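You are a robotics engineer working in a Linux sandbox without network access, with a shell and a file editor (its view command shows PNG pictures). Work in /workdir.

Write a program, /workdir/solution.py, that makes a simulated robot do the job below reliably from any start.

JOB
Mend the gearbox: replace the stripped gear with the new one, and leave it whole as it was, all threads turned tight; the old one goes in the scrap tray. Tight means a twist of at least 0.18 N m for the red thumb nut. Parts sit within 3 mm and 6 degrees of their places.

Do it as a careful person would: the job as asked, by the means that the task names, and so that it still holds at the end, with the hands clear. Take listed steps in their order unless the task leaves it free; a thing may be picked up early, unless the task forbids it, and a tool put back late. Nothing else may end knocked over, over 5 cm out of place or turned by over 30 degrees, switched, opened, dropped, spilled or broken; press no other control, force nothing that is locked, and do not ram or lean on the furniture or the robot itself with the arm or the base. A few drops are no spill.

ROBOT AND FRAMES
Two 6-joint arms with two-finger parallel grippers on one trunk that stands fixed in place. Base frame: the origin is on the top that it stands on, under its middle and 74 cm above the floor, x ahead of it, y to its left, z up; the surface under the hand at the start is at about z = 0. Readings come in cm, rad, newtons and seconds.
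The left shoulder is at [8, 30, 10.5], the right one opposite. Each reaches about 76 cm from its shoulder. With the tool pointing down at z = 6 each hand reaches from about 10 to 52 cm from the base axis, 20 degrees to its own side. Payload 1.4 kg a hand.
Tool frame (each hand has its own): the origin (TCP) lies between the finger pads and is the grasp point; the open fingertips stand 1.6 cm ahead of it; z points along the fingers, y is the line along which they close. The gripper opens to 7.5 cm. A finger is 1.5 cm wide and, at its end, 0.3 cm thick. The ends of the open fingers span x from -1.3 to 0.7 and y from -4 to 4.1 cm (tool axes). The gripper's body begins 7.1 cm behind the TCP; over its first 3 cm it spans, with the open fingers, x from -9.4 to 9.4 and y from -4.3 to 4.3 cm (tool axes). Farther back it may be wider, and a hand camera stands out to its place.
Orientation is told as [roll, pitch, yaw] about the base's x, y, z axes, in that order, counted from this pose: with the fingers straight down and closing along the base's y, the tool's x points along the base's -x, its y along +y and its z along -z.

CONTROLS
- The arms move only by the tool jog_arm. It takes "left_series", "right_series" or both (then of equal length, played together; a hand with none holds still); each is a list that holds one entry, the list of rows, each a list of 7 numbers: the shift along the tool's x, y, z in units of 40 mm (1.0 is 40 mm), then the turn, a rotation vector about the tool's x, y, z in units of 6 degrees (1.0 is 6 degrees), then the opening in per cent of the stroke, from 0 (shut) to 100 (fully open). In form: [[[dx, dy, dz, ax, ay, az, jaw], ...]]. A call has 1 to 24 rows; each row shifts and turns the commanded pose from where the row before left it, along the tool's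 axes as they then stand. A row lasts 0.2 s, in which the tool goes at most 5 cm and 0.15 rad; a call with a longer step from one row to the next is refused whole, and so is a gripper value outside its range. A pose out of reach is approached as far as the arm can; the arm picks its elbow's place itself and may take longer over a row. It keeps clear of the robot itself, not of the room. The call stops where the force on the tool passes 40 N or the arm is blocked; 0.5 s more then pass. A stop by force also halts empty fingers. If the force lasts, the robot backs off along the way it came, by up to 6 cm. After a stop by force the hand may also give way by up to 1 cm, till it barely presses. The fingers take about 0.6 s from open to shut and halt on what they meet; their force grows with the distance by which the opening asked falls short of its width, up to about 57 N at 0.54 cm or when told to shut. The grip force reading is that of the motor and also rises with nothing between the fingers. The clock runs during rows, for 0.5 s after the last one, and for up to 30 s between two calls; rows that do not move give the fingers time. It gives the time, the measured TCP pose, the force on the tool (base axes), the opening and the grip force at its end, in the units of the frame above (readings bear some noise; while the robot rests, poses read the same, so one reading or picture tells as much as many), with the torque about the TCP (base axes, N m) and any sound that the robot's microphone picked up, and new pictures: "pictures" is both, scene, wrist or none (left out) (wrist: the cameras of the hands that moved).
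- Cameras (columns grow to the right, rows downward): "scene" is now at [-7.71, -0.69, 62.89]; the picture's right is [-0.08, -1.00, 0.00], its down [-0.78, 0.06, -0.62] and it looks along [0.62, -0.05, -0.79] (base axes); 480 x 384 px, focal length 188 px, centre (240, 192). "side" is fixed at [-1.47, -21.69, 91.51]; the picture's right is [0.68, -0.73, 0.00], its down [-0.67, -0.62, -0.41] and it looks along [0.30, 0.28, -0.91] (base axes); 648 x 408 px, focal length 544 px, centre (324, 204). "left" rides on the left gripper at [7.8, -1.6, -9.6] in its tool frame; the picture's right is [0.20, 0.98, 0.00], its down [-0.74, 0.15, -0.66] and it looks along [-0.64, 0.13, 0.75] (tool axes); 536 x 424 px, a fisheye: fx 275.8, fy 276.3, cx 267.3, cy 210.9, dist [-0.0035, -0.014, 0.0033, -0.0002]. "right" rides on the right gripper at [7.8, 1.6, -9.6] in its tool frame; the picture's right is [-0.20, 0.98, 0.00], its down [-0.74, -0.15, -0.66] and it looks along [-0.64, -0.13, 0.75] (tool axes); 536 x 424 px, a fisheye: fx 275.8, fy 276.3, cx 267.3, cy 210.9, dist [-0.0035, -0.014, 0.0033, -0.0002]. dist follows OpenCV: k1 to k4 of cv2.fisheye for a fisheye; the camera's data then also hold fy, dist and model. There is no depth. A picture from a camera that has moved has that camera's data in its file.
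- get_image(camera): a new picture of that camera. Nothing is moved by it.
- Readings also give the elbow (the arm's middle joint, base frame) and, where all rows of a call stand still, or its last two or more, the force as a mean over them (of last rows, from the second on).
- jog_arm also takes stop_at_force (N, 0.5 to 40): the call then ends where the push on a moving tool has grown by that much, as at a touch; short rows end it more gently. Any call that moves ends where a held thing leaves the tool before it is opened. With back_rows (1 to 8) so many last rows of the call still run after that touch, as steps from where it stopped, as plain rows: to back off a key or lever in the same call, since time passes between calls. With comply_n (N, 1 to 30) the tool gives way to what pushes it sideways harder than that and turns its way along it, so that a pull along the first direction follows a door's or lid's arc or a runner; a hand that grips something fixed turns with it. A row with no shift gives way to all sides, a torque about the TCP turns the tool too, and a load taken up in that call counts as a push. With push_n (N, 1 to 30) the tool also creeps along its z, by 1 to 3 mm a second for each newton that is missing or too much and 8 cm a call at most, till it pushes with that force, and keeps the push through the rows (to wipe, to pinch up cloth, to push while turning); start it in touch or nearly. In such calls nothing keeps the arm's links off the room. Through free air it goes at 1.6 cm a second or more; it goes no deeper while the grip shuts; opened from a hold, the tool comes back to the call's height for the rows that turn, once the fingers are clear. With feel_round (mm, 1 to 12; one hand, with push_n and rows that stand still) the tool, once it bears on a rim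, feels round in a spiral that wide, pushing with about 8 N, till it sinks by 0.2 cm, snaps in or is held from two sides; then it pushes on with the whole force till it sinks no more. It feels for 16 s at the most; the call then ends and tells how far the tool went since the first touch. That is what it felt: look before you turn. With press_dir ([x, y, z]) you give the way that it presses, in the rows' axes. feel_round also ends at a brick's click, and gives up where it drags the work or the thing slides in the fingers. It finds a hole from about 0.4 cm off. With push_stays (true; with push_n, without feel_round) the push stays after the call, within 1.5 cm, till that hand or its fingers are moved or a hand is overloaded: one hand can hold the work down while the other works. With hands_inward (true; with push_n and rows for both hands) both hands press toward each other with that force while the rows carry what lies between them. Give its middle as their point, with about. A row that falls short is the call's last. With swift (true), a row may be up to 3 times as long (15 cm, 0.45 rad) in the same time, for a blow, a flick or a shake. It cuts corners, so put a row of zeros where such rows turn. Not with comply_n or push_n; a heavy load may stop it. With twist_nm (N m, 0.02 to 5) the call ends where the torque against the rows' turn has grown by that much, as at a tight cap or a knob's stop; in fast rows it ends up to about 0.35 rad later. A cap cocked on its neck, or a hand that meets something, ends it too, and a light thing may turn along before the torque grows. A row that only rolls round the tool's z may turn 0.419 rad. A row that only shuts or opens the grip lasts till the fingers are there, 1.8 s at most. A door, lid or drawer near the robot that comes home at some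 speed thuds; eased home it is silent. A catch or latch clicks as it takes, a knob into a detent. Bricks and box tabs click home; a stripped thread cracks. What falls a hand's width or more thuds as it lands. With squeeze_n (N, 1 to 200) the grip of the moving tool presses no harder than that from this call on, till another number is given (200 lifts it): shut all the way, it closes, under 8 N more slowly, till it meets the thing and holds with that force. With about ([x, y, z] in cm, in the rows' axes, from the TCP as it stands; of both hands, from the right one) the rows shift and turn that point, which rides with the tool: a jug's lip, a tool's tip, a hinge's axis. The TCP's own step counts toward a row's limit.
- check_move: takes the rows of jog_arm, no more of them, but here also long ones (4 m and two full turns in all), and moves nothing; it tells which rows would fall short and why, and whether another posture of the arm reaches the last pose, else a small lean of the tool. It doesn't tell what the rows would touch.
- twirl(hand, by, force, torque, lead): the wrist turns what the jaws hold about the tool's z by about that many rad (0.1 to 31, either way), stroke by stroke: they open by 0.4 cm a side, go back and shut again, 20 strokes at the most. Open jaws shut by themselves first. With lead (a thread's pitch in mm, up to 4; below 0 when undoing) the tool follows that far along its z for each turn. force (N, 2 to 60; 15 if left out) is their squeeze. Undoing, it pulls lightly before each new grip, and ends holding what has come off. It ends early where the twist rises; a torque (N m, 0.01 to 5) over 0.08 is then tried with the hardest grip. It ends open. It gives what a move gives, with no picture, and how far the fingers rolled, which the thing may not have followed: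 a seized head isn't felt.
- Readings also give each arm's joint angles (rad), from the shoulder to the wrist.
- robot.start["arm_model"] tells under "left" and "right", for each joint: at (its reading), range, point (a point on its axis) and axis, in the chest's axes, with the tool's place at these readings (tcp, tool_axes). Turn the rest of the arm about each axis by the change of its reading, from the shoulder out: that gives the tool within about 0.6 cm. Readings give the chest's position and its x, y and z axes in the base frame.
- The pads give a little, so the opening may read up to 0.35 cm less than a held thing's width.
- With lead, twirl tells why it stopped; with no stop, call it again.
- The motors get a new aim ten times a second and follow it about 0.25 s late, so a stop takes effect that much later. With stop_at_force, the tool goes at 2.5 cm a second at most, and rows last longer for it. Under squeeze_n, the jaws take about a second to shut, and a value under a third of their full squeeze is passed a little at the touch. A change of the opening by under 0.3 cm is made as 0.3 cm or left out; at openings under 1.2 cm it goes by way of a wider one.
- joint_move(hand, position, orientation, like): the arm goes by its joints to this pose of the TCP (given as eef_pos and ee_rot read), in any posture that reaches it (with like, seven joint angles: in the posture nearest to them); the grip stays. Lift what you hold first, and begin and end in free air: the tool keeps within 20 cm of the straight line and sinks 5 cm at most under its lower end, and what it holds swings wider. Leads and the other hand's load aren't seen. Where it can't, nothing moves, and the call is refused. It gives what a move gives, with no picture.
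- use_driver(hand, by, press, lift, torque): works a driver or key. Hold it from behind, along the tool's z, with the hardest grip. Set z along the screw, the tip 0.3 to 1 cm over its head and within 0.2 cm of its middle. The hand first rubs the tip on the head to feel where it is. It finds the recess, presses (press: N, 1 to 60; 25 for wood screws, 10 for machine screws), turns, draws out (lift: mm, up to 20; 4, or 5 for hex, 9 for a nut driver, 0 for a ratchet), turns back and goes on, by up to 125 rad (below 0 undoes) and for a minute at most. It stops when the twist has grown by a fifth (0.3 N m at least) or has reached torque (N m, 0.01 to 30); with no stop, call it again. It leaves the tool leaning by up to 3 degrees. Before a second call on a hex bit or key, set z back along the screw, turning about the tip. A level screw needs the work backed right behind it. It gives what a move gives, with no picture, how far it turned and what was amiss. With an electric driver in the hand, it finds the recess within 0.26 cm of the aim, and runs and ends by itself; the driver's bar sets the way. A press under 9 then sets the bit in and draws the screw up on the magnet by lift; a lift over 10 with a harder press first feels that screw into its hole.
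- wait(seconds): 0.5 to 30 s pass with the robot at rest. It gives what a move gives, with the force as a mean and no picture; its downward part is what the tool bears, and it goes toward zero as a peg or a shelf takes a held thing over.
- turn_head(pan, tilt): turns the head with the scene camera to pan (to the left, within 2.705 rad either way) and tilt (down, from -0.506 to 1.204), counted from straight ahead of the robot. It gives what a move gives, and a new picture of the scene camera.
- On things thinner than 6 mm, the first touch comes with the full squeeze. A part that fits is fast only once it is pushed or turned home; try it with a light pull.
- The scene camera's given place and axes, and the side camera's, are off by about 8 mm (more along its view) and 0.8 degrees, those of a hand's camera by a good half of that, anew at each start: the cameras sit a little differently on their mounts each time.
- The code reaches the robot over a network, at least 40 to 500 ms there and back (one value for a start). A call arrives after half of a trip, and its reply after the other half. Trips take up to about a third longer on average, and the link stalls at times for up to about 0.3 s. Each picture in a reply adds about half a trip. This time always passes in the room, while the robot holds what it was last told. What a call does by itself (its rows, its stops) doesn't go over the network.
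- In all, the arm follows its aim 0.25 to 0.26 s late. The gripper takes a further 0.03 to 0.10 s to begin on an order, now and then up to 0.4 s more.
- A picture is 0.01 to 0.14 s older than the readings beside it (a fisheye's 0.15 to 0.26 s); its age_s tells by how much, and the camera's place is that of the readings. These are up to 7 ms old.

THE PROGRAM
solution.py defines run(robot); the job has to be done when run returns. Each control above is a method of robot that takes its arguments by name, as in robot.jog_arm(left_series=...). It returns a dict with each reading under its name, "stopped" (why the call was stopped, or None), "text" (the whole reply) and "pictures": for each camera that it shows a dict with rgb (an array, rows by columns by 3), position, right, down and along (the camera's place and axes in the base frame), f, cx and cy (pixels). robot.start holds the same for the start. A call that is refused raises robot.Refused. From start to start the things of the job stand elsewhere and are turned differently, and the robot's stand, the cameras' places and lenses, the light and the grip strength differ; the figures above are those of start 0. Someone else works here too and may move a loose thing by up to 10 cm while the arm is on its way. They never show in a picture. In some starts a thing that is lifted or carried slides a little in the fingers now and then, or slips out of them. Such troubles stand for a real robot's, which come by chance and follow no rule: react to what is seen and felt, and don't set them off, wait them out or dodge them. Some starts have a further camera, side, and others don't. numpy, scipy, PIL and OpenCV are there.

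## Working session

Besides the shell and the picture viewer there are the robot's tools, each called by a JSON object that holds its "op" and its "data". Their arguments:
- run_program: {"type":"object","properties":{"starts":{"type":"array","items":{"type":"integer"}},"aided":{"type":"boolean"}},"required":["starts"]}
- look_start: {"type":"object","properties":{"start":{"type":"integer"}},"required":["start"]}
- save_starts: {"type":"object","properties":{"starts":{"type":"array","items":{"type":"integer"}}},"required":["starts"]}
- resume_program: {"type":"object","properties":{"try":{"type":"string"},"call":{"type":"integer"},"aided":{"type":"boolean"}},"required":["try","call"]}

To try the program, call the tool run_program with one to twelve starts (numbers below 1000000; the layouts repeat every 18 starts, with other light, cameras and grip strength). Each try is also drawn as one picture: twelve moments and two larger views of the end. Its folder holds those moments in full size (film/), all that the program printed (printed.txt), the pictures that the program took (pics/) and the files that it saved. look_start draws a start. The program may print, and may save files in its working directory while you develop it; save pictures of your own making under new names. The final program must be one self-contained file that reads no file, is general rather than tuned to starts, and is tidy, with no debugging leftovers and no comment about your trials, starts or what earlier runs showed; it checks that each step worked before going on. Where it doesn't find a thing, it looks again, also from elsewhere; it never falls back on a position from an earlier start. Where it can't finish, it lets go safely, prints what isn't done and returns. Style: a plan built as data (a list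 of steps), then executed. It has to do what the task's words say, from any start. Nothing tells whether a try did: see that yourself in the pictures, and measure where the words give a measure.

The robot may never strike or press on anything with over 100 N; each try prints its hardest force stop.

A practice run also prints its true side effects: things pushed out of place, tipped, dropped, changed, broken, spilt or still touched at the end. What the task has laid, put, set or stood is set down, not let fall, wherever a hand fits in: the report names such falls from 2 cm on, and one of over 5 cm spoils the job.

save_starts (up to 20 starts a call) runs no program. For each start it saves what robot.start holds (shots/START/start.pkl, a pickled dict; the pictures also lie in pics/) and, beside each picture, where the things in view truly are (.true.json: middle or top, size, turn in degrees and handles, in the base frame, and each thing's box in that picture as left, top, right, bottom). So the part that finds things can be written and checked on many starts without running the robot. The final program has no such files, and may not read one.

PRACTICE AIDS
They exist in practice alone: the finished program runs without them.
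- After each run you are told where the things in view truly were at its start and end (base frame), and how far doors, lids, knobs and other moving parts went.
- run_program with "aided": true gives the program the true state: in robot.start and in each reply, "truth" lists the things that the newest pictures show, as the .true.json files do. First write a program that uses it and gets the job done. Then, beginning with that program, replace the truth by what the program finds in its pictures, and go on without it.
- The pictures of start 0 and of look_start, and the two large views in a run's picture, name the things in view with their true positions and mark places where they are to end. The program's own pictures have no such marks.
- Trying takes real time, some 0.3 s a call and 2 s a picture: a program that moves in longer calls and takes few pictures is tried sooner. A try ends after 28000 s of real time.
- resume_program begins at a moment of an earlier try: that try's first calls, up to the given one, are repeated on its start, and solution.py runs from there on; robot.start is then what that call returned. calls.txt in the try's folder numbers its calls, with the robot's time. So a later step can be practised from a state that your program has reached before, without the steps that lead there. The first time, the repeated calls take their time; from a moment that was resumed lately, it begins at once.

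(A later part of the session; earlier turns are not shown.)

```bash
cd /workdir && ls src dev && wc -l src/*.py && cat src/mk.py && cat src/a_geo.py src/b_cam.py
```

```text
dev:
L.py
Mn.pkl
TR.pkl
arm.py
ba0.py
ba1.py
ba2.py
ba3.py
base.py
cam.py
dimfit.py
e1.py
e2.py
e3.py
e4.py
ed.py
fing.pkl
hand.py
kin.py
lay.py
lib.py
mk.sh
plot.py
rep.py
scenes0.png
scenes1.png
scenes2.png
show.py
side0.png
src014
src019
t0.py
t1.py
t10.py
t11.py
t12.py
t13.py
t14.py
t15.py
t16.py
t17.py
t18.py
t19.py
t2.py
t20.py
t21.py
t3.py
t4.py
t5.py
t6.py
t7.py
t8.py
t9.py
trk.py
v.png

src:
a_geo.py
b_cam.py
c_things.py
d_hand.py
dbg.py
e_find.py
f_job.py
g_steps.py
mk.py
x1.py
x2.py
x3.py
x4.py
x5.py
x6.py
x7.py
xd.py
xm.py
xr.py
z_main.py
   174 src/a_geo.py
   196 src/b_cam.py
    85 src/c_things.py
   336 src/d_hand.py
    78 src/dbg.py
   188 src/e_find.py
   200 src/f_job.py
   483 src/g_steps.py
     9 src/mk.py
    34 src/x1.py
    63 src/x2.py
    76 src/x3.py
    37 src/x4.py
    20 src/x5.py
    25 src/x6.py
    17 src/x7.py
    21 src/xd.py
     5 src/xm.py
    11 src/xr.py
    65 src/z_main.py
  2123 total
import sys,glob,os
# mk.py [main.py] [resume_run call]   |   mk.py final      (xm.py = the job with logging)
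os.chdir('/workdir/src');a=sys.argv[1:]
parts=sorted(glob.glob('[a-h]_*.py'));lib=''.join(open(p).read() for p in parts)+open('z_main.py').read()
if a and a[0]=='final':
    open('../solution.py','w').write(''.join(l for l in lib.splitlines(True) if not l.rstrip().endswith('#D')))
else:
    lib+=open('dbg.py').read();open('/workdir/dev/L.py','w').write(lib)
    if a: open('../solution.py','w').write(lib+open(a[0]).read()+(f"\nRESUME=('{a[1]}',{a[2]})\n" if len(a)>1 else ''))
"""Replace the stripped gear of the gearbox with the new one.

Lengths are in cm and angles in rad. Poses are 4 x 4 matrices.
"""
import re
from collections import namedtuple
from contextlib import suppress

import cv2
import numpy as np
from scipy import ndimage
from scipy.optimize import least_squares
from scipy.spatial.transform import Rotation
import pickle  #D


class Trouble(Exception):
    """A step did not do what it should."""


# ---------------------------------------------------------------- geometry

FINGERS_DOWN = np.diag([-1.0, 1.0, -1.0, 1.0])


def pose(position=(0, 0, 0), turn=(0, 0, 0)):
    """The pose at a position, turned by a rotation vector."""
    matrix = np.eye(4)
    matrix[:3, :3] = Rotation.from_rotvec(turn).as_matrix()
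    matrix[:3, 3] = position
    return matrix


def from_axes(axes, position):
    matrix = pose(position)
    matrix[:3, :3] = Rotation.from_matrix(np.transpose(axes)).as_matrix()
    return matrix


def from_vector(vector):
    return pose(vector[:3], vector[3:])


def to_vector(matrix):
    return np.r_[matrix[:3, 3], Rotation.from_matrix(matrix[:3, :3]).as_rotvec()]


def inverse(matrix):
    result = np.eye(4)
    result[:3, :3] = matrix[:3, :3].T
    result[:3, 3] = -matrix[:3, :3].T @ matrix[:3, 3]
    return result


def apply(matrix, points):
    return np.asarray(points) @ matrix[:3, :3].T + matrix[:3, 3]


def upright(x, y, z, yaw=0.0):
    return pose((x, y, z), (0, 0, yaw))


def pointing_down(x, y, z, yaw):
    return upright(x, y, z, yaw) @ FINGERS_DOWN


def raised(matrix, height):
    return pose((0, 0, height)) @ matrix


def yaw_of(matrix):
    """The turn about the vertical of an upright thing or of a tool that points down."""
    return np.arctan2(-matrix[0, 1], matrix[1, 1])


def tilt_of(matrix):
    return np.arccos(np.clip(matrix[2, 2], -1, 1))


def levelled(matrix):
    return upright(*matrix[:3, 3], yaw_of(matrix))


def apart(first, second):
    """How far two poses are from each other, seen from above."""
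    return length(first[:2, 3] - second[:2, 3])


def wrap(angle, period=2 * np.pi):
    return (angle + period / 2) % period - period / 2


def length(vector):
    return np.linalg.norm(vector, axis=-1)


def unit(vector):
    return vector / np.maximum(length(vector), 1e-9)[..., None]


class Chain:
    """Forward and inverse kinematics of one arm."""

    JOINTS = [0, 1, 3, 4, 5, 6]

    def __init__(self, start, side):
        model = start["arm_model"][side]
        chest = np.array(start["chest position"])
        self.at = np.array(model["at"])[self.JOINTS]
        self.limits = np.array(model["range"])[self.JOINTS]
        self.points = np.array(model["point"])[self.JOINTS] + chest
        self.axes = unit(np.array(model["axis"])[self.JOINTS])
        self.home = from_axes(model["tool_axes"], np.array(model["tcp"]) + chest)
        self.mirror = np.sign(self.axes[0, 2])
        self.cross = np.array([np.cross(np.eye(3), axis) for axis in self.axes])
        self.shift = np.zeros(3)

    def relocate(self, shift):
        """Reckon from now on as if the whole arm stood that much further."""
        self.shift += shift
        self.points += shift
        self.home[:3, 3] += shift

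    @property
    def foot(self):
        return self.points[0, :2]

    def jacobian(self, joints):
        """The tool's pose, and how it shifts and turns with each joint."""
        matrix = np.eye(4)
        points, axes = np.zeros((2, 6, 3))
        for i, angle in enumerate(joints - self.at):
            points[i] = matrix[:3, :3] @ self.points[i] + matrix[:3, 3]
            axes[i] = matrix[:3, :3] @ self.axes[i]
            step, cross = np.eye(4), self.cross[i]
            step[:3, :3] += np.sin(angle) * cross + (1 - np.cos(angle)) * cross @ cross
            step[:3, 3] = self.points[i] - step[:3, :3] @ self.points[i]
            matrix = matrix @ step
        matrix = matrix @ self.home
        return matrix, np.vstack([np.cross(axes, matrix[:3, 3] - points).T, axes.T])

    def forward(self, joints):
        return self.jacobian(joints)[0]

    def polar(self, matrix):
        """Distance, bearing and height of a pose from the arm's foot."""
        x, y = matrix[:2, 3] - self.foot
        return np.array([np.hypot(x, y), np.arctan2(y, x), matrix[2, 3]])

    def position(self, distance, bearing, height):
        return np.r_[self.foot + distance * np.array([np.cos(bearing), np.sin(bearing)]), height]

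    def backward(self, goal):
        """The joint angles that give the goal pose with the elbow up, or None."""
        bearing = self.polar(goal)[1]
        joints = np.array([self.mirror * bearing, 0.3, 1.7, 1.2, np.pi / 2, self.mirror * wrap(bearing - yaw_of(goal))])
        weight = np.array([1, 1, 1, 20, 20, 20.0])
        for _ in range(30):
            matrix, jacobian = self.jacobian(joints)
            turn = Rotation.from_matrix(goal[:3, :3] @ matrix[:3, :3].T).as_rotvec()
            error = weight * np.r_[goal[:3, 3] - matrix[:3, 3], turn]
            if np.abs(error).max() < 1e-5:
                return joints
            jacobian *= weight[:, None]
            step = np.linalg.solve(jacobian.T @ jacobian + 1e-3 * np.eye(6), jacobian.T @ error)
            joints += step * min(1, 0.5 / np.abs(step).max())
        return None

    def margin(self, joints):
        """How far the joints stay from their limits; below zero if out of reach."""
        if joints is None:
            return -1.0
        return min((joints - self.limits[:, 0]).min(), (self.limits[:, 1] - joints).min())


# ------------------------------------------------------------------ cameras

class Picture:
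    """One picture with the model of its lens."""

    def __init__(self, data):
        self.rgb = data["rgb"]
        self.focal = np.array([data["f"], data.get("fy", data["f"])])
        self.centre = np.array([data["cx"], data["cy"]])
        self.fisheye = data["dist"] if data.get("model") == "fisheye" else None
        self.pose = from_axes([data["right"], data["down"], data["along"]], data["position"])
        self.smooth = cv2.GaussianBlur(self.rgb.astype(np.float32), (0, 0), 0.6)
        self.free = np.zeros(self.rgb.shape[:2], np.uint8)
        self.free[2:-2, 2:-2] = 1

    def stretch(self, angle):
        return np.polyval([*self.fisheye[::-1], 1], angle ** 2)

    def project(self, points):
        """Pixels of points given in the camera's frame."""
        points = np.asarray(points, float)
        if self.fisheye is None:
            return points[..., :2] / np.maximum(points[..., 2:], 1e-3) * self.focal + self.centre
        angle = np.arctan2(length(points[..., :2]), points[..., 2])
        return unit(points[..., :2]) * (angle * self.stretch(angle))[..., None] * self.focal + self.centre

    def pixels(self, points):
        """Pixels of points given in the base frame."""
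        return self.project(apply(inverse(self.pose), points))

    def colours(self, pixels):
        x, y = np.float32(pixels[..., 0]), np.float32(pixels[..., 1])
        return cv2.remap(self.smooth, x, y, cv2.INTER_CUBIC, borderMode=cv2.BORDER_REPLICATE)

    def shows(self, pixels):
        x, y = np.float32(pixels[..., 0]), np.float32(pixels[..., 1])
        return cv2.remap(self.free, x, y, cv2.INTER_NEAREST, borderValue=0) > 0


# ------------------------------------------------------------- edge fitting
# An edge model is an array with one row for each point of an edge: the point,
# the edge's direction, the side that is brighter, and the mix of red, green
# and blue in which it is brighter.

RED, GREEN, BLUE = np.eye(3)
NOT_RED = GREEN - 0.4 * RED
WARM = RED - 0.6 * BLUE


def straight_edge(start, end, bright_side, mix, count, span=(0.02, 0.98)):
    start, end = np.array(start, float), np.array(end, float)
    points = start + np.linspace(*span, count)[:, None] * (end - start)
    return np.c_[points, np.tile(np.r_[unit(end - start), bright_side, mix], (count, 1))]


def round_edge(centre, radius, sign, mix, count):
    """A level circle that is brighter outside (sign 1) or inside (sign -1)."""
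    angle = np.arange(count) * 2 * np.pi / count
    out = np.c_[np.cos(angle), np.sin(angle), 0 * angle]
    return np.c_[centre + radius * out, np.cross([0, 0, 1], out), sign * out, np.tile(mix, (count, 1))]


def cylinder_outline(eye, radius, bottom, top, sign, mix, count):
    """The outline of an upright cylinder seen from above."""
    edges = []
    for z, near in ((bottom, True), (top, False)):
        circle = round_edge([0, 0, z], radius, sign, mix, count)
        edges.append(circle[(circle[:, :2] @ eye[:2] > radius ** 2) == near])
    if length(eye[:2]) > 2 * radius:
        for way in (1, -1):
            angle = np.arctan2(eye[1], eye[0]) + way * np.arccos(radius / length(eye[:2]))
            out = np.array([np.cos(angle), np.sin(angle), 0])
            edges.append(straight_edge(radius * out + [0, 0, bottom], radius * out + [0, 0, top],
                                       sign * out, mix, 5, (0.15, 0.85)))
    return np.vstack(edges)


def box_outline(eye, low, high, mix, spacing=0.15):
    """The outline of a box that is darker than what lies behind it."""
    corners = np.array([low, high], float)
    edges = []
    for a, b, along in ((0, 1, 2), (1, 2, 0), (2, 0, 1)):
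        for i, j in np.ndindex(2, 2):
            outward = np.zeros(3)
            outward[[a, b]] = 2 * i - 1, 2 * j - 1
            ends = corners.copy()
            ends[:, a], ends[:, b] = corners[i, a], corners[j, b]
            facing = (eye - ends[0]) * outward > 0
            if facing[a] != facing[b]:
                outward[a if facing[a] else b] = 0
                size = corners[1, along] - corners[0, along]
                span = (0.15 / size, 1 - 0.15 / size)
                side = outward - np.dot(outward, unit(eye - ends[0])) * unit(eye - ends[0])
                edges.append(straight_edge(*ends, side, mix, int(size / spacing), span))
    return np.vstack(edges)


def rectangle_edge(half_x, half_y, z, sign, mix, spacing=0.35):
    """A level rectangle that is brighter outside (sign 1) or inside (sign -1)."""
    edges = []
    for s in (1, -1):
        edges.append(straight_edge([-half_x, s * half_y, z], [half_x, s * half_y, z],
                                   [0, s * sign, 0], mix, int(2 * half_x / spacing)))
        edges.append(straight_edge([s * half_x, -half_y, z], [s * half_x, half_y, z],
                                   [s * sign, 0, 0], mix, int(2 * half_y / spacing)))
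    return np.vstack(edges)


def find_edges(picture, seen_as, edges, reach):
    """Seek each edge point across its edge: pixels, normals, weights, and which are in view."""
    def project(points):
        return picture.project(apply(seen_as, points))

    pixels = project(edges[:, :3])
    along = unit(project(edges[:, :3] + 0.01 * edges[:, 3:6]) - pixels)
    across = along[:, ::-1] * [-1, 1]
    bright = project(edges[:, :3] + 0.01 * edges[:, 6:9]) - pixels
    across *= np.where((across * bright).sum(1) < 0, -1, 1)[:, None]
    steps = np.arange(-reach - 1, reach + 1.01, 0.5)
    line = pixels[:, None] + steps[None, :, None] * across[:, None]
    colours = np.mean([picture.colours(line + k * along[:, None]) for k in (-1, 0, 1)], 0)
    profile = (colours * edges[:, None, 9:12]).sum(2)
    slope = profile[:, 2:] - profile[:, :-2]
    before, middle, after = slope[:, :-2], slope[:, 1:-1], slope[:, 2:]
    steps, shown = steps[2:-2], picture.shows(line)[:, 2:-2]
    peak = (middle >= before) & (middle > after) & shown
    score = np.where(peak, np.sqrt(np.maximum(middle, 0)) * np.exp(-0.5 * (steps / reach) ** 2), 0)
    best = np.arange(len(edges)), score.argmax(1)
    a, b, c = before[best], middle[best], after[best]
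    shift = steps[best[1]] + 0.25 * (a - c) / np.minimum(a - 2 * b + c, -1e-6)
    in_view = shown[:, len(steps) // 2]
    found = (score[best] > 0) & (b > 4) & in_view
    return pixels + shift[:, None] * across, across, np.where(found, np.minimum(b / 15, 1), 0), in_view


class Fit:
    """The pose of an edge model fitted to a picture.

    The model is a function from the camera's place, in the thing's frame, to the edges
    that show from there. Spread says how far the thing may be from the guess, along and
    about its own axes. Count is the number of edge points that were met, and share their
    part of those in view, lengthwise or crosswise, whichever is less.
    """

    def __init__(self, picture, guess, model, spread, reaches):
        start = inverse(picture.pose) @ guess
        change, prior = np.zeros(6), np.asarray(spread, float) ** -2
        self.pose, self.count, self.share, self.cost = guess, 0, 0.0, 1.0
        for reach in reaches:
            seen_as = start @ from_vector(change)
            edges = model(inverse(seen_as)[:3, 3])
            if len(edges) == 0:
                return
            pixels, across, weight, in_view = find_edges(picture, seen_as, edges, reach)

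            def misses(vector):
                points = apply(start @ from_vector(vector), edges[:, :3])
                return ((picture.project(points) - pixels) * across).sum(1)

            change, miss = robust_steps(misses, change, weight, max(0.6, reach / 2.5), prior)
        self.pose = guess @ from_vector(change)
        miss = np.where(weight > 0, np.abs(miss), np.inf)
        lengthwise = np.abs(edges[:, 3]) > 0.7
        groups = [in_view & lengthwise, in_view & ~lengthwise]
        self.count = int((miss < 1).sum())
        self.share = min([(miss[group] < 1).mean() for group in groups if group.sum() > 8], default=0.0)
        self.cost = np.minimum(miss[in_view] ** 2, 1).mean() if in_view.any() else 1.0
        self.dbg = edges, pixels, weight, miss, in_view  #D


def robust_steps(misses, vector, weight, scale, prior):
    """A few Gauss-Newton steps that discount misses beyond the scale."""
    for _ in range(4):
        miss = misses(vector)
        jacobian = np.transpose([(misses(vector + step) - miss) / 1e-4 for step in 1e-4 * np.eye(6)])
        trust = weight / (1 + (miss / scale) ** 2) ** 2 / scale ** 2
        normal = jacobian.T @ (jacobian * trust[:, None]) + np.diag(prior)
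        vector = vector - np.linalg.solve(normal, jacobian.T @ (trust * miss) + prior * vector)
    return vector, misses(vector)


def behind_box(points, eye, low, high):
    rays = np.where(np.abs(eye - points) < 1e-9, 1e-9, eye - points)
    a, b = (np.array(low) - points) / rays, (np.array(high) - points) / rays
    return np.maximum(np.minimum(a, b).max(1), 0) < np.minimum(np.maximum(a, b).min(1), 1)


def behind_cylinder(points, eye, centre, radius, bottom, top):
    rays = eye - points
    ends = np.clip((np.array([[bottom], [top]]) - points[:, 2]) / rays[:, 2], 0, 1)
    first, last = ends.min(0), ends.max(0)
    nearest = ((np.array(centre) - points[:, :2]) * rays[:, :2]).sum(1) / np.maximum(length(rays[:, :2]) ** 2, 1e-9)
    nearest = np.clip(nearest, first, last)[:, None]
    return (last > first) & (length(points[:, :2] + nearest * rays[:, :2] - centre) < radius)
```

```bash
cd /workdir && cat src/c_things.py src/d_hand.py
```

```text
# --------------------------------------------------------------- the things
# The gearbox's frame lies on the table under its middle, x towards the large gear.

CASE_HALF = (9.6, 3.7)
CASE_TOP = 5.2
WELL_HALF = (7.31, 3.41)
WELL_FLOOR = 2.72
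PLATE_TOP = 2.28
STUD_X = 8.4
STUD_TOP = 6.4
COVER_TOP = 5.7
SHAFT_X = -1.16
GEARS = ((-4.8, 1.6), (SHAFT_X, 2.4), (3.68, 2.8))  # x and outer radius
COVER_PLATE, HOLE_RADIUS = 0.5, 0.37
HANDLE_HALF, HANDLE_TOP = (1.94, 0.56), 2.3
GEAR_ROOT, GEAR_DISC, GEAR_HEIGHT = 1.95, 0.8, 2.37
NUT_RADIUS, NUT_NECK, NUT_HEIGHT = 1.267, 0.455, 1.395

CASE_EDGES = np.vstack(
    [rectangle_edge(*CASE_HALF, CASE_TOP, -1, BLUE), rectangle_edge(*WELL_HALF, CASE_TOP, 1, BLUE),
     rectangle_edge(*WELL_HALF, WELL_FLOOR, -1, BLUE)]
    + [round_edge([x, y, PLATE_TOP], 0.25, 1, RED, 10) for x in (10.2, -10.2) for y in (4.8, -4.8)])


def case_model(nuts, covered):
    """The gearbox with nuts on the given ends, with or without its cover."""
    def model(eye):
        points, sides = CASE_EDGES[:, :3], CASE_EDGES[:, 6:9]
        floor, plate = points[:, 2] == WELL_FLOOR, points[:, 2] == PLATE_TOP
        rim = ~floor & ~plate & (np.abs(points[:, :2]) < np.add(WELL_HALF, 0.1)).all(1)
        through = points + (eye - points) * ((CASE_TOP - points[:, 2]) / (eye[2] - points[:, 2]))[:, None]
        hidden = floor & (np.abs(through[:, :2]) > np.subtract(WELL_HALF, 0.15)).any(1)
        outline = np.add(CASE_HALF, 0.15)
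        hidden |= plate & behind_box(points, eye, [*-outline, PLATE_TOP + 0.05], [*outline, COVER_TOP])
        hidden |= rim & ((unit(eye - points) * sides).sum(1) > -0.06)
        for x, radius in GEARS:
            hidden |= behind_cylinder(points, eye, (x, 0), radius + 0.1, 2.8, 3.6)
            hidden |= behind_cylinder(points, eye, (x, 0), 0.95, 2.8, 5.1)
        for end in (1, -1):
            shape = (1.45, 5.6, 7.2) if end in nuts else (0.4, 5.3, STUD_TOP)
            hidden |= behind_cylinder(points, eye, (end * STUD_X, 0), *shape)
        if covered:
            hidden |= behind_box(points, eye, [-2.15, -0.75, 5.6], [2.15, 0.75, 7.6])
        return CASE_EDGES[~hidden]
    return model


def nut_model(eye):
    """A thumb nut; its frame lies in the middle of its lower face."""
    return np.vstack([cylinder_outline(eye, NUT_RADIUS, NUT_NECK, NUT_HEIGHT, 1, GREEN, 64),
                      round_edge([0, 0, NUT_HEIGHT], 0.325, 1, RED, 20)])


def handle_model(eye):
    """The cover's red handle; the cover's frame lies in the middle of its lower face."""
    return box_outline(eye, [-HANDLE_HALF[0], -HANDLE_HALF[1], COVER_PLATE], [*HANDLE_HALF, HANDLE_TOP], NOT_RED)


def cover_model(eye):
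    """The handle with the faint edges and holes of the clear plate."""
    holes = [round_edge([x, 0, COVER_PLATE], HOLE_RADIUS, -1, WARM, 16) for x in (STUD_X, -STUD_X)]
    plate = box_outline(eye, [-CASE_HALF[0], -CASE_HALF[1], 0], [*CASE_HALF, COVER_PLATE], WARM, 0.3)
    return np.vstack([handle_model(eye), plate, *holes])


def gear_model(eye):
    """The disc and bore of the middle gear; its frame lies in the middle of its lower face."""
    disc = round_edge([0, 0, GEAR_DISC], GEAR_ROOT, -1, RED, 88)
    hidden = behind_cylinder(disc[:, :3], eye, (0, 0), 0.9, GEAR_DISC, GEAR_HEIGHT + 0.05)
    return np.vstack([disc[~hidden], round_edge([0, 0, GEAR_HEIGHT], 0.335, 1, RED, 24)])


def tooth_phase(picture, gear, teeth, radius, z, mix):
    """The angle of a tooth in the gear's frame, and how clearly the teeth show (0 to 1)."""
    ring = round_edge([0, 0, z], radius, 1, mix, 12 * teeth)[:, :3]
    pixels = picture.pixels(apply(gear, ring))[None]
    values = picture.colours(pixels)[0] @ mix
    values -= ndimage.uniform_filter1d(values, 12, mode="wrap")
    eye = apply(inverse(gear), picture.pose[:3, 3])
    use = ndimage.minimum_filter1d(picture.shows(pixels)[0], 12, mode="wrap")
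    use &= ~behind_cylinder(ring, eye, (0, 0), 0.9, GEAR_DISC, GEAR_HEIGHT)
    wave = (values * np.exp(1j * teeth * np.arctan2(ring[:, 1], ring[:, 0])))[use].sum()
    return np.angle(wave) / teeth, np.abs(wave) / max(np.abs(values[use]).sum(), 1e-9)


# ---------------------------------------------------------------- the hands

STROKE = 7.5
ROLL_LIMIT = 2.0
TRAVEL_HEIGHT = 11.0
CAMERA_MOUNT = {"right": (7.8141, 1.6117, -9.7106, -0.5146, -0.6324, 1.6902),
                "left": (7.8137, -1.6174, -9.6511, -0.5996, -0.4884, 1.3037)}
# Corners of a finger's outline as its hand's camera sees it: x, y beyond the pad, z.
FINGER = np.array([[0.595, 2.39, -5.175], [0.6, 0.735, -1.185], [0.575, 0.26, 1.57],
                   [0.45, 0.015, 1.64], [-0.8, -0.035, 1.24], [-5.7, 0.245, -4.27]])
# How far friction keeps each joint behind its aim.
LAG = np.array([4, 11, 9, 7, 3, 7]) * 1e-3


def finger_outline(width, sign):
    return FINGER * [1, sign, 1] + [0, sign * width / 2, 0]


def finger_edges(width):
    edges = []
    for s in (1, -1):
        corners = finger_outline(width, s)
        sides = [((0, s, 0), 24, (0.05, 0.95)), ((0, s, 0), 12, (0.1, 0.9)), ((0, 0, 1), 2, (0.4, 0.6)),
                 ((0, -s, 0.5), 3, (0.15, 0.6)), ((0, -s, 0), 30, (0.06, 0.8))]
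        for start, end, (side, count, span) in zip(corners, corners[1:], sides):
            edges.append(straight_edge(start, end, side, RED, count, span))
    return np.vstack(edges)


def shares(steps):
    """How much of a move is done after each of about so many steps; a long move starts and ends gently."""
    count = int(np.ceil(steps + 1e-6))
    gently = [0.4, count - 0.4] if count > 3 else []
    return np.sort([*range(1, count + 1), *gently]) / count


class Link:
    """Passes calls to the robot and keeps the newest readings."""

    def __init__(self, robot):
        self.robot = robot
        self.readings = robot.start

    def call(self, name, **arguments):
        try:
            reply = getattr(self.robot, name)(**arguments)
        except self.robot.Refused as refusal:
            raise Trouble(f"{name} was refused: {refusal}") from refusal
        if "left_eef_pos" in reply:
            self.readings = reply
        return reply


class Hand:
    """One arm with its gripper and camera.

    The joints are soft, so the hand keeps apart what it has told them (aim), what they
    read (joints) and what these readings are off by (offset).
    """

    def __init__(self, link, side):
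        self.link, self.side = link, side
        self.chain = Chain(link.robot.start, side)
        self.offset = np.zeros(6)
        self.mount = from_vector(CAMERA_MOUNT[side])
        self.jaw = 100.0
        self.load = None
        self.start_afresh()

    def start_afresh(self):
        """Take the aim to be where the joints are; the next moves show how far that is off."""
        self.aim = self.goal = self.joints()
        self.doubt = 0.8

    def reading(self, name):
        return self.link.readings[f"{self.side}_{name}"]

    def joints(self):
        turn = Rotation.from_euler("xyz", self.reading("ee_rot")).as_rotvec()
        joints = self.chain.backward(pose(self.chain.shift + self.reading("eef_pos"), turn) @ FINGERS_DOWN)
        return np.array(self.reading("joint angles"))[Chain.JOINTS] if joints is None else joints

    def pose_at(self, joints):
        return self.chain.forward(joints + self.offset)

    def tool(self):
        return self.pose_at(self.joints())

    def exact(self, goal):
        """Joint readings at which the tool has the goal pose, or None."""
        joints = self.chain.backward(goal)
        return None if joints is None else joints - self.offset

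    def solve(self, goal):
        """Like exact, but leans the tool outward where the wrist cannot bend far enough."""
        outward = unit(goal[:2, 3] - self.chain.foot)
        lean = 0.0
        while lean < 0.7:
            leaned = goal.copy()
            leaned[:3, :3] = pose(turn=lean * np.array([outward[1], -outward[0], 0]))[:3, :3] @ goal[:3, :3]
            joints = self.exact(leaned)
            margin = self.chain.margin(joints)
            if margin > 0.035:
                return joints
            if joints is not None and abs(joints[5]) > ROLL_LIMIT:
                break
            lean += np.clip((0.035 - margin) / 3, 0.004, 0.08)
        raise Trouble(f"the {self.side} hand cannot reach {goal[:3, 3].round(1)}")

    def strain(self, goal):
        """How awkward it is for the arm to work at a pose and to rise from it."""
        try:
            joints = [self.solve(raised(goal, height)) for height in (0, 3)]
        except Trouble:
            return np.inf
        leans = [length(self.pose_at(some)[:3, 2] - goal[:3, 2]) for some in joints]
        roll = self.chain.mirror * joints[0][5]
        return 100 * leans[0] + 30 * leans[1] + 0.2 * (roll - 0.6) ** 2 + 10 * max(0, abs(roll) - 1.6)

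    def path(self, first, goal, step, turn=0.13):
        """Joint angles on the way to a pose, round the arm's foot, by at most step and turn in a row."""
        last = self.solve(goal)
        start = self.pose_at(first)
        ends = self.chain.polar(start), self.chain.polar(goal)
        count = max(length(goal[:3, 3] - start[:3, 3]) / step, np.abs(last - first)[[0, 3, 4, 5]].sum() / turn)
        path = []
        for share in shares(count)[:-1]:
            between = self.pose_at(first + share * (last - first))
            between[:3, 3] = self.chain.position(*(ends[0] + share * (ends[1] - ends[0])))
            path.append(self.solve(between))
        return path + [last]

    def route(self, goal):
        """The way to a pose that passes over the things on the table: up, across and down."""
        start = self.pose_at(self.goal)
        if apart(start, goal) < 1 and abs(wrap(yaw_of(start) - yaw_of(goal))) < 0.3:
            return self.path(self.goal, goal, 1.2)
        height = max(TRAVEL_HEIGHT, min(start[2, 3], goal[2, 3]))
        route = [self.goal]
        if start[2, 3] < height - 0.2:
            route += self.path(route[-1], raised(start, height - start[2, 3]), 1.2)
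        route += self.path(route[-1], raised(goal, max(0, height - goal[2, 3])), 2.5)
        if goal[2, 3] < height:
            route += self.path(route[-1], goal, 1.2)
        return route[1:]

    def rows(self, aims):
        poses = [self.chain.forward(joints) for joints in [self.aim, *aims]]
        steps = [to_vector(inverse(a) @ b) for a, b in zip(poses, poses[1:])]
        return [[*map(float, np.r_[step[:3] / 4, np.degrees(step[3:]) / 6]), self.jaw] for step in steps]

    def passable(self, path):
        """How many steps of a path the arm can take before it would meet the robot itself."""
        reply = self.link.call("check_move", **{f"{self.side}_series": [self.rows(path)]})
        short = re.search(r"\d+", reply.get(f"{self.side} hand would fall short", ""))
        return int(short.group()) - 1 if short else len(path)

    def allows(self, goal):
        """Whether the arm can travel to a pose."""
        try:
            route = self.route(goal)
        except Trouble:
            return False
        route = route[::-int(np.ceil(len(route) / 24))][::-1]
        return self.passable(route) == len(route)

    def sweep(self, goal):
        """The lowest and the highest yaw that the tool can roll to from a pose."""
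        step, limits = 0.16, []
        for way in (-1, 1):
            path = []
            for turn in way * step * np.arange(24):
                joints = self.exact(goal @ pose(turn=(0, 0, -turn)))
                if self.chain.margin(joints) < 0.035 or turn and abs(joints[5]) > ROLL_LIMIT - 0.12:
                    break
                path.append(joints)
            count = self.passable(path) if path else 0
            limits.append(yaw_of(goal) + way * step * (count - 1 - (count < len(path))))
        if limits[1] - limits[0] < 0.6:
            raise Trouble(f"the {self.side} hand has no room to turn")
        return limits

    def play(self, aims, **options):
        """Lead the aim through these joint angles."""
        fine = [self.aim]
        for aim, row in zip(aims, np.array(self.rows(aims))):
            count = int(np.ceil(max(length(row[:3]) / 1.15, length(row[3:6]) / 1.38, 1e-6)))
            fine += list(np.linspace(fine[-1], aim, count + 1)[1:])
        for first in range(1, len(fine), 24):
            batch = fine[first:first + 24]
            reply = self.link.call("jog_arm", **{f"{self.side}_series": [self.rows(batch)]}, **options)
            self.aim = batch[-1]
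            stopped = reply["stopped"] or ("out of reach" if "out of reach" in reply["text"] else None)
            if stopped:
                note("STOP", self.side, stopped[:70])  #D
                self.start_afresh()
                raise Trouble(f"the {self.side} hand was {stopped}")

    def follow(self, path, free=True):
        """Take the joints along a path, each aimed ahead by what its friction holds back.

        Where the path ends in free air, any further lag is an error in the aim.
        """
        lead = np.clip(self.aim - self.goal, -LAG, LAG)
        aims = []
        for joints in path:
            lead = np.clip(lead + 4 * (joints - self.goal), -LAG, LAG)
            aims.append(joints + lead)
            self.goal = joints
        self.play(aims)
        lags(self, path, lead)  #D
        if free:
            lag = self.aim - self.joints()
            friction = np.where(np.abs(lead) < LAG, np.clip(lag, -LAG, LAG), lead)
            self.aim = self.aim - self.doubt * np.clip(lag - friction, -0.02, 0.02)
            self.doubt = 0.35 + 0.4 * (self.doubt - 0.35)

    def move(self, goal, step):
        self.follow(self.path(self.goal, goal, step))

    def press(self, goal, step):
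        """Move towards a pose that something may keep the tool from."""
        self.follow(self.path(self.goal, goal, step), free=False)

    def lift(self, height, step=1.0):
        self.move(raised(self.pose_at(self.goal), height), step)

    def travel(self, goal):
        self.follow(self.route(goal))

    def relax(self):
        """Stop pressing on whatever the tool touches."""
        self.goal = self.joints()
        self.play([self.goal])

    def settle(self, goal, tolerance=0.07, tries=8):
        """Nudge the joints until the tool rests within the tolerance of the goal."""
        self.goal = self.solve(goal)
        for attempt in range(tries + 1):
            joints = self.joints()
            jacobian = self.chain.jacobian(joints + self.offset)[1]
            missing = self.goal - joints
            error = jacobian @ missing
            level = abs(error[2]) < max(0.15, 2 * tolerance) and length(error[3:]) < 0.015
            if level and length(error[:2]) < tolerance or attempt == tries:
                break
            if level and length(error[:2]) < 0.25:
                missing = np.r_[0, 0, 0, np.linalg.solve(jacobian[:2, 3:5], error[:2]), 0]
            way = np.sign(missing) * (np.abs(missing) > 0.0015)
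            aim = joints + np.abs(way) * missing + way * LAG
            stuck = (way != 0) & ((aim - self.aim) * way < 0.002)
            aim = np.where(stuck, self.aim + way * np.clip(np.abs(missing), 0.002, 0.02), aim)
            self.play([aim, aim])
        note(self.side, "settle", tolerance, attempt, tries, error[:3])  #D

    def grip(self, opening, squeeze=None):
        """Set the jaws to an opening in cm."""
        self.jaw = float(np.clip(opening / STROKE * 100, 0, 100))
        self.play([self.aim], **({} if squeeze is None else {"squeeze_n": squeeze}))
        return self.reading("width")

    def roll(self, angle, turn=0.13):
        """Turn about the vertical through the load, or else the TCP; a positive angle does up a thread."""
        start = self.pose_at(self.goal)
        pivot = pose((start if self.load is None else start @ self.load.held)[:3, 3])
        turns = [upright(0, 0, 0, -share * angle) for share in shares(abs(angle) / turn)]
        self.follow([self.solve(pivot @ some @ inverse(pivot) @ start) for some in turns], free=self.jaw > 0)

    def twist(self, notable):
        """The twist on the tool about the vertical; a notable one is read several times."""
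        twists = [self.reading("ft_torque")[2]]
        while np.mean(twists) > notable and len(twists) < 3:
            self.link.call("wait", seconds=0.5)
            twists.append(self.reading("ft_torque")[2])
        note("twists", twists) if len(twists) > 1 else 0  #D
        return np.mean(twists)

    def look(self):
        """A picture from the hand's camera, placed by the corrected readings, the gripper masked."""
        self.link.call("wait", seconds=0.5)
        picture = Picture(self.link.call("get_image", camera=self.side)["pictures"][self.side])
        picture.pose = self.tool() @ self.mount
        picture.width = self.reading("width")
        self.mask_gripper(picture)
        keep(self, picture)  #D
        return picture

    def mask_gripper(self, picture):
        rows, columns = np.indices(picture.free.shape)
        picture.free[(rows > 330) | (np.hypot(columns - picture.centre[0], rows - picture.centre[1]) > 270)] = 0
        gripper = np.zeros_like(picture.free)
        for sign in (1, -1):
            corners = finger_outline(picture.width, sign)
            corners = np.vstack([corners, corners[-1] + [0, 2 * sign, -2.5], corners[0] + [0, 0, -2]])
            outline = np.vstack([np.linspace(a, b, 8) for a, b in zip(corners, corners[1:])])
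            cv2.fillPoly(gripper, [np.int32(picture.project(apply(inverse(self.mount), outline)).round())], 1)
        picture.free[cv2.dilate(gripper, np.ones((7, 7))) > 0] = 0

    def fit_mount(self, pictures):
        """Find where the camera sits on the gripper from the outlines of the open fingers."""
        nominal, change = from_vector(CAMERA_MOUNT[self.side]), np.zeros(6)
        prior = np.array([0.3, 0.3, 0.5, 0.005, 0.005, 0.005]) ** -2
        edges = [finger_edges(picture.width) for picture in pictures]
        points = np.vstack(edges)[:, :3]
        for picture in pictures:
            picture.free[:] = 1
        for reach in (20, 14, 10, 6, 4, 3, 2, 2, 2):
            seen_as = inverse(nominal @ from_vector(change))
            found = [find_edges(picture, seen_as, some, reach) for picture, some in zip(pictures, edges)]
            pixels, across, weight, _ = map(np.concatenate, zip(*found))

            def misses(vector):
                seen = apply(inverse(nominal @ from_vector(vector)), points)
                return ((pictures[0].project(seen) - pixels) * across).sum(1)

            change, miss = robust_steps(misses, change, weight, max(0.6, reach / 2.5), prior)
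        self.mount = nominal @ from_vector(change)
        return ((np.abs(miss) < 0.7) & (weight > 0)).mean()

    def fit_offset(self, views, case):
        """Find the joints' offsets from views of the gearbox: (joints, its pose in the camera's frame)."""
        def misses(unknown):
            placed = pose((*unknown[6:8], 0)) @ case @ upright(0, 0, 0, unknown[8])
            rows = []
            for joints, seen_as in views:
                by_arm = self.chain.forward(joints + unknown[:6])
                by_sight = placed @ inverse(self.mount @ seen_as)
                rows.append(to_vector(inverse(by_arm) @ by_sight) * [10, 10, 10, 200, 200, 200])
            return np.r_[np.ravel(rows), unknown / [0.03, 0.03, 0.03, 0.03, 0.03, 0.03, 1.5, 1.5, 0.1]]

        result = least_squares(misses, np.zeros(9))
        self.offset = result.x[:6]
        note(self.side, "offset", np.degrees(self.offset).round(1), result.x[6:], np.abs(result.fun[:-9]).max())  #D
        return np.abs(result.fun[:-9]).max()
```

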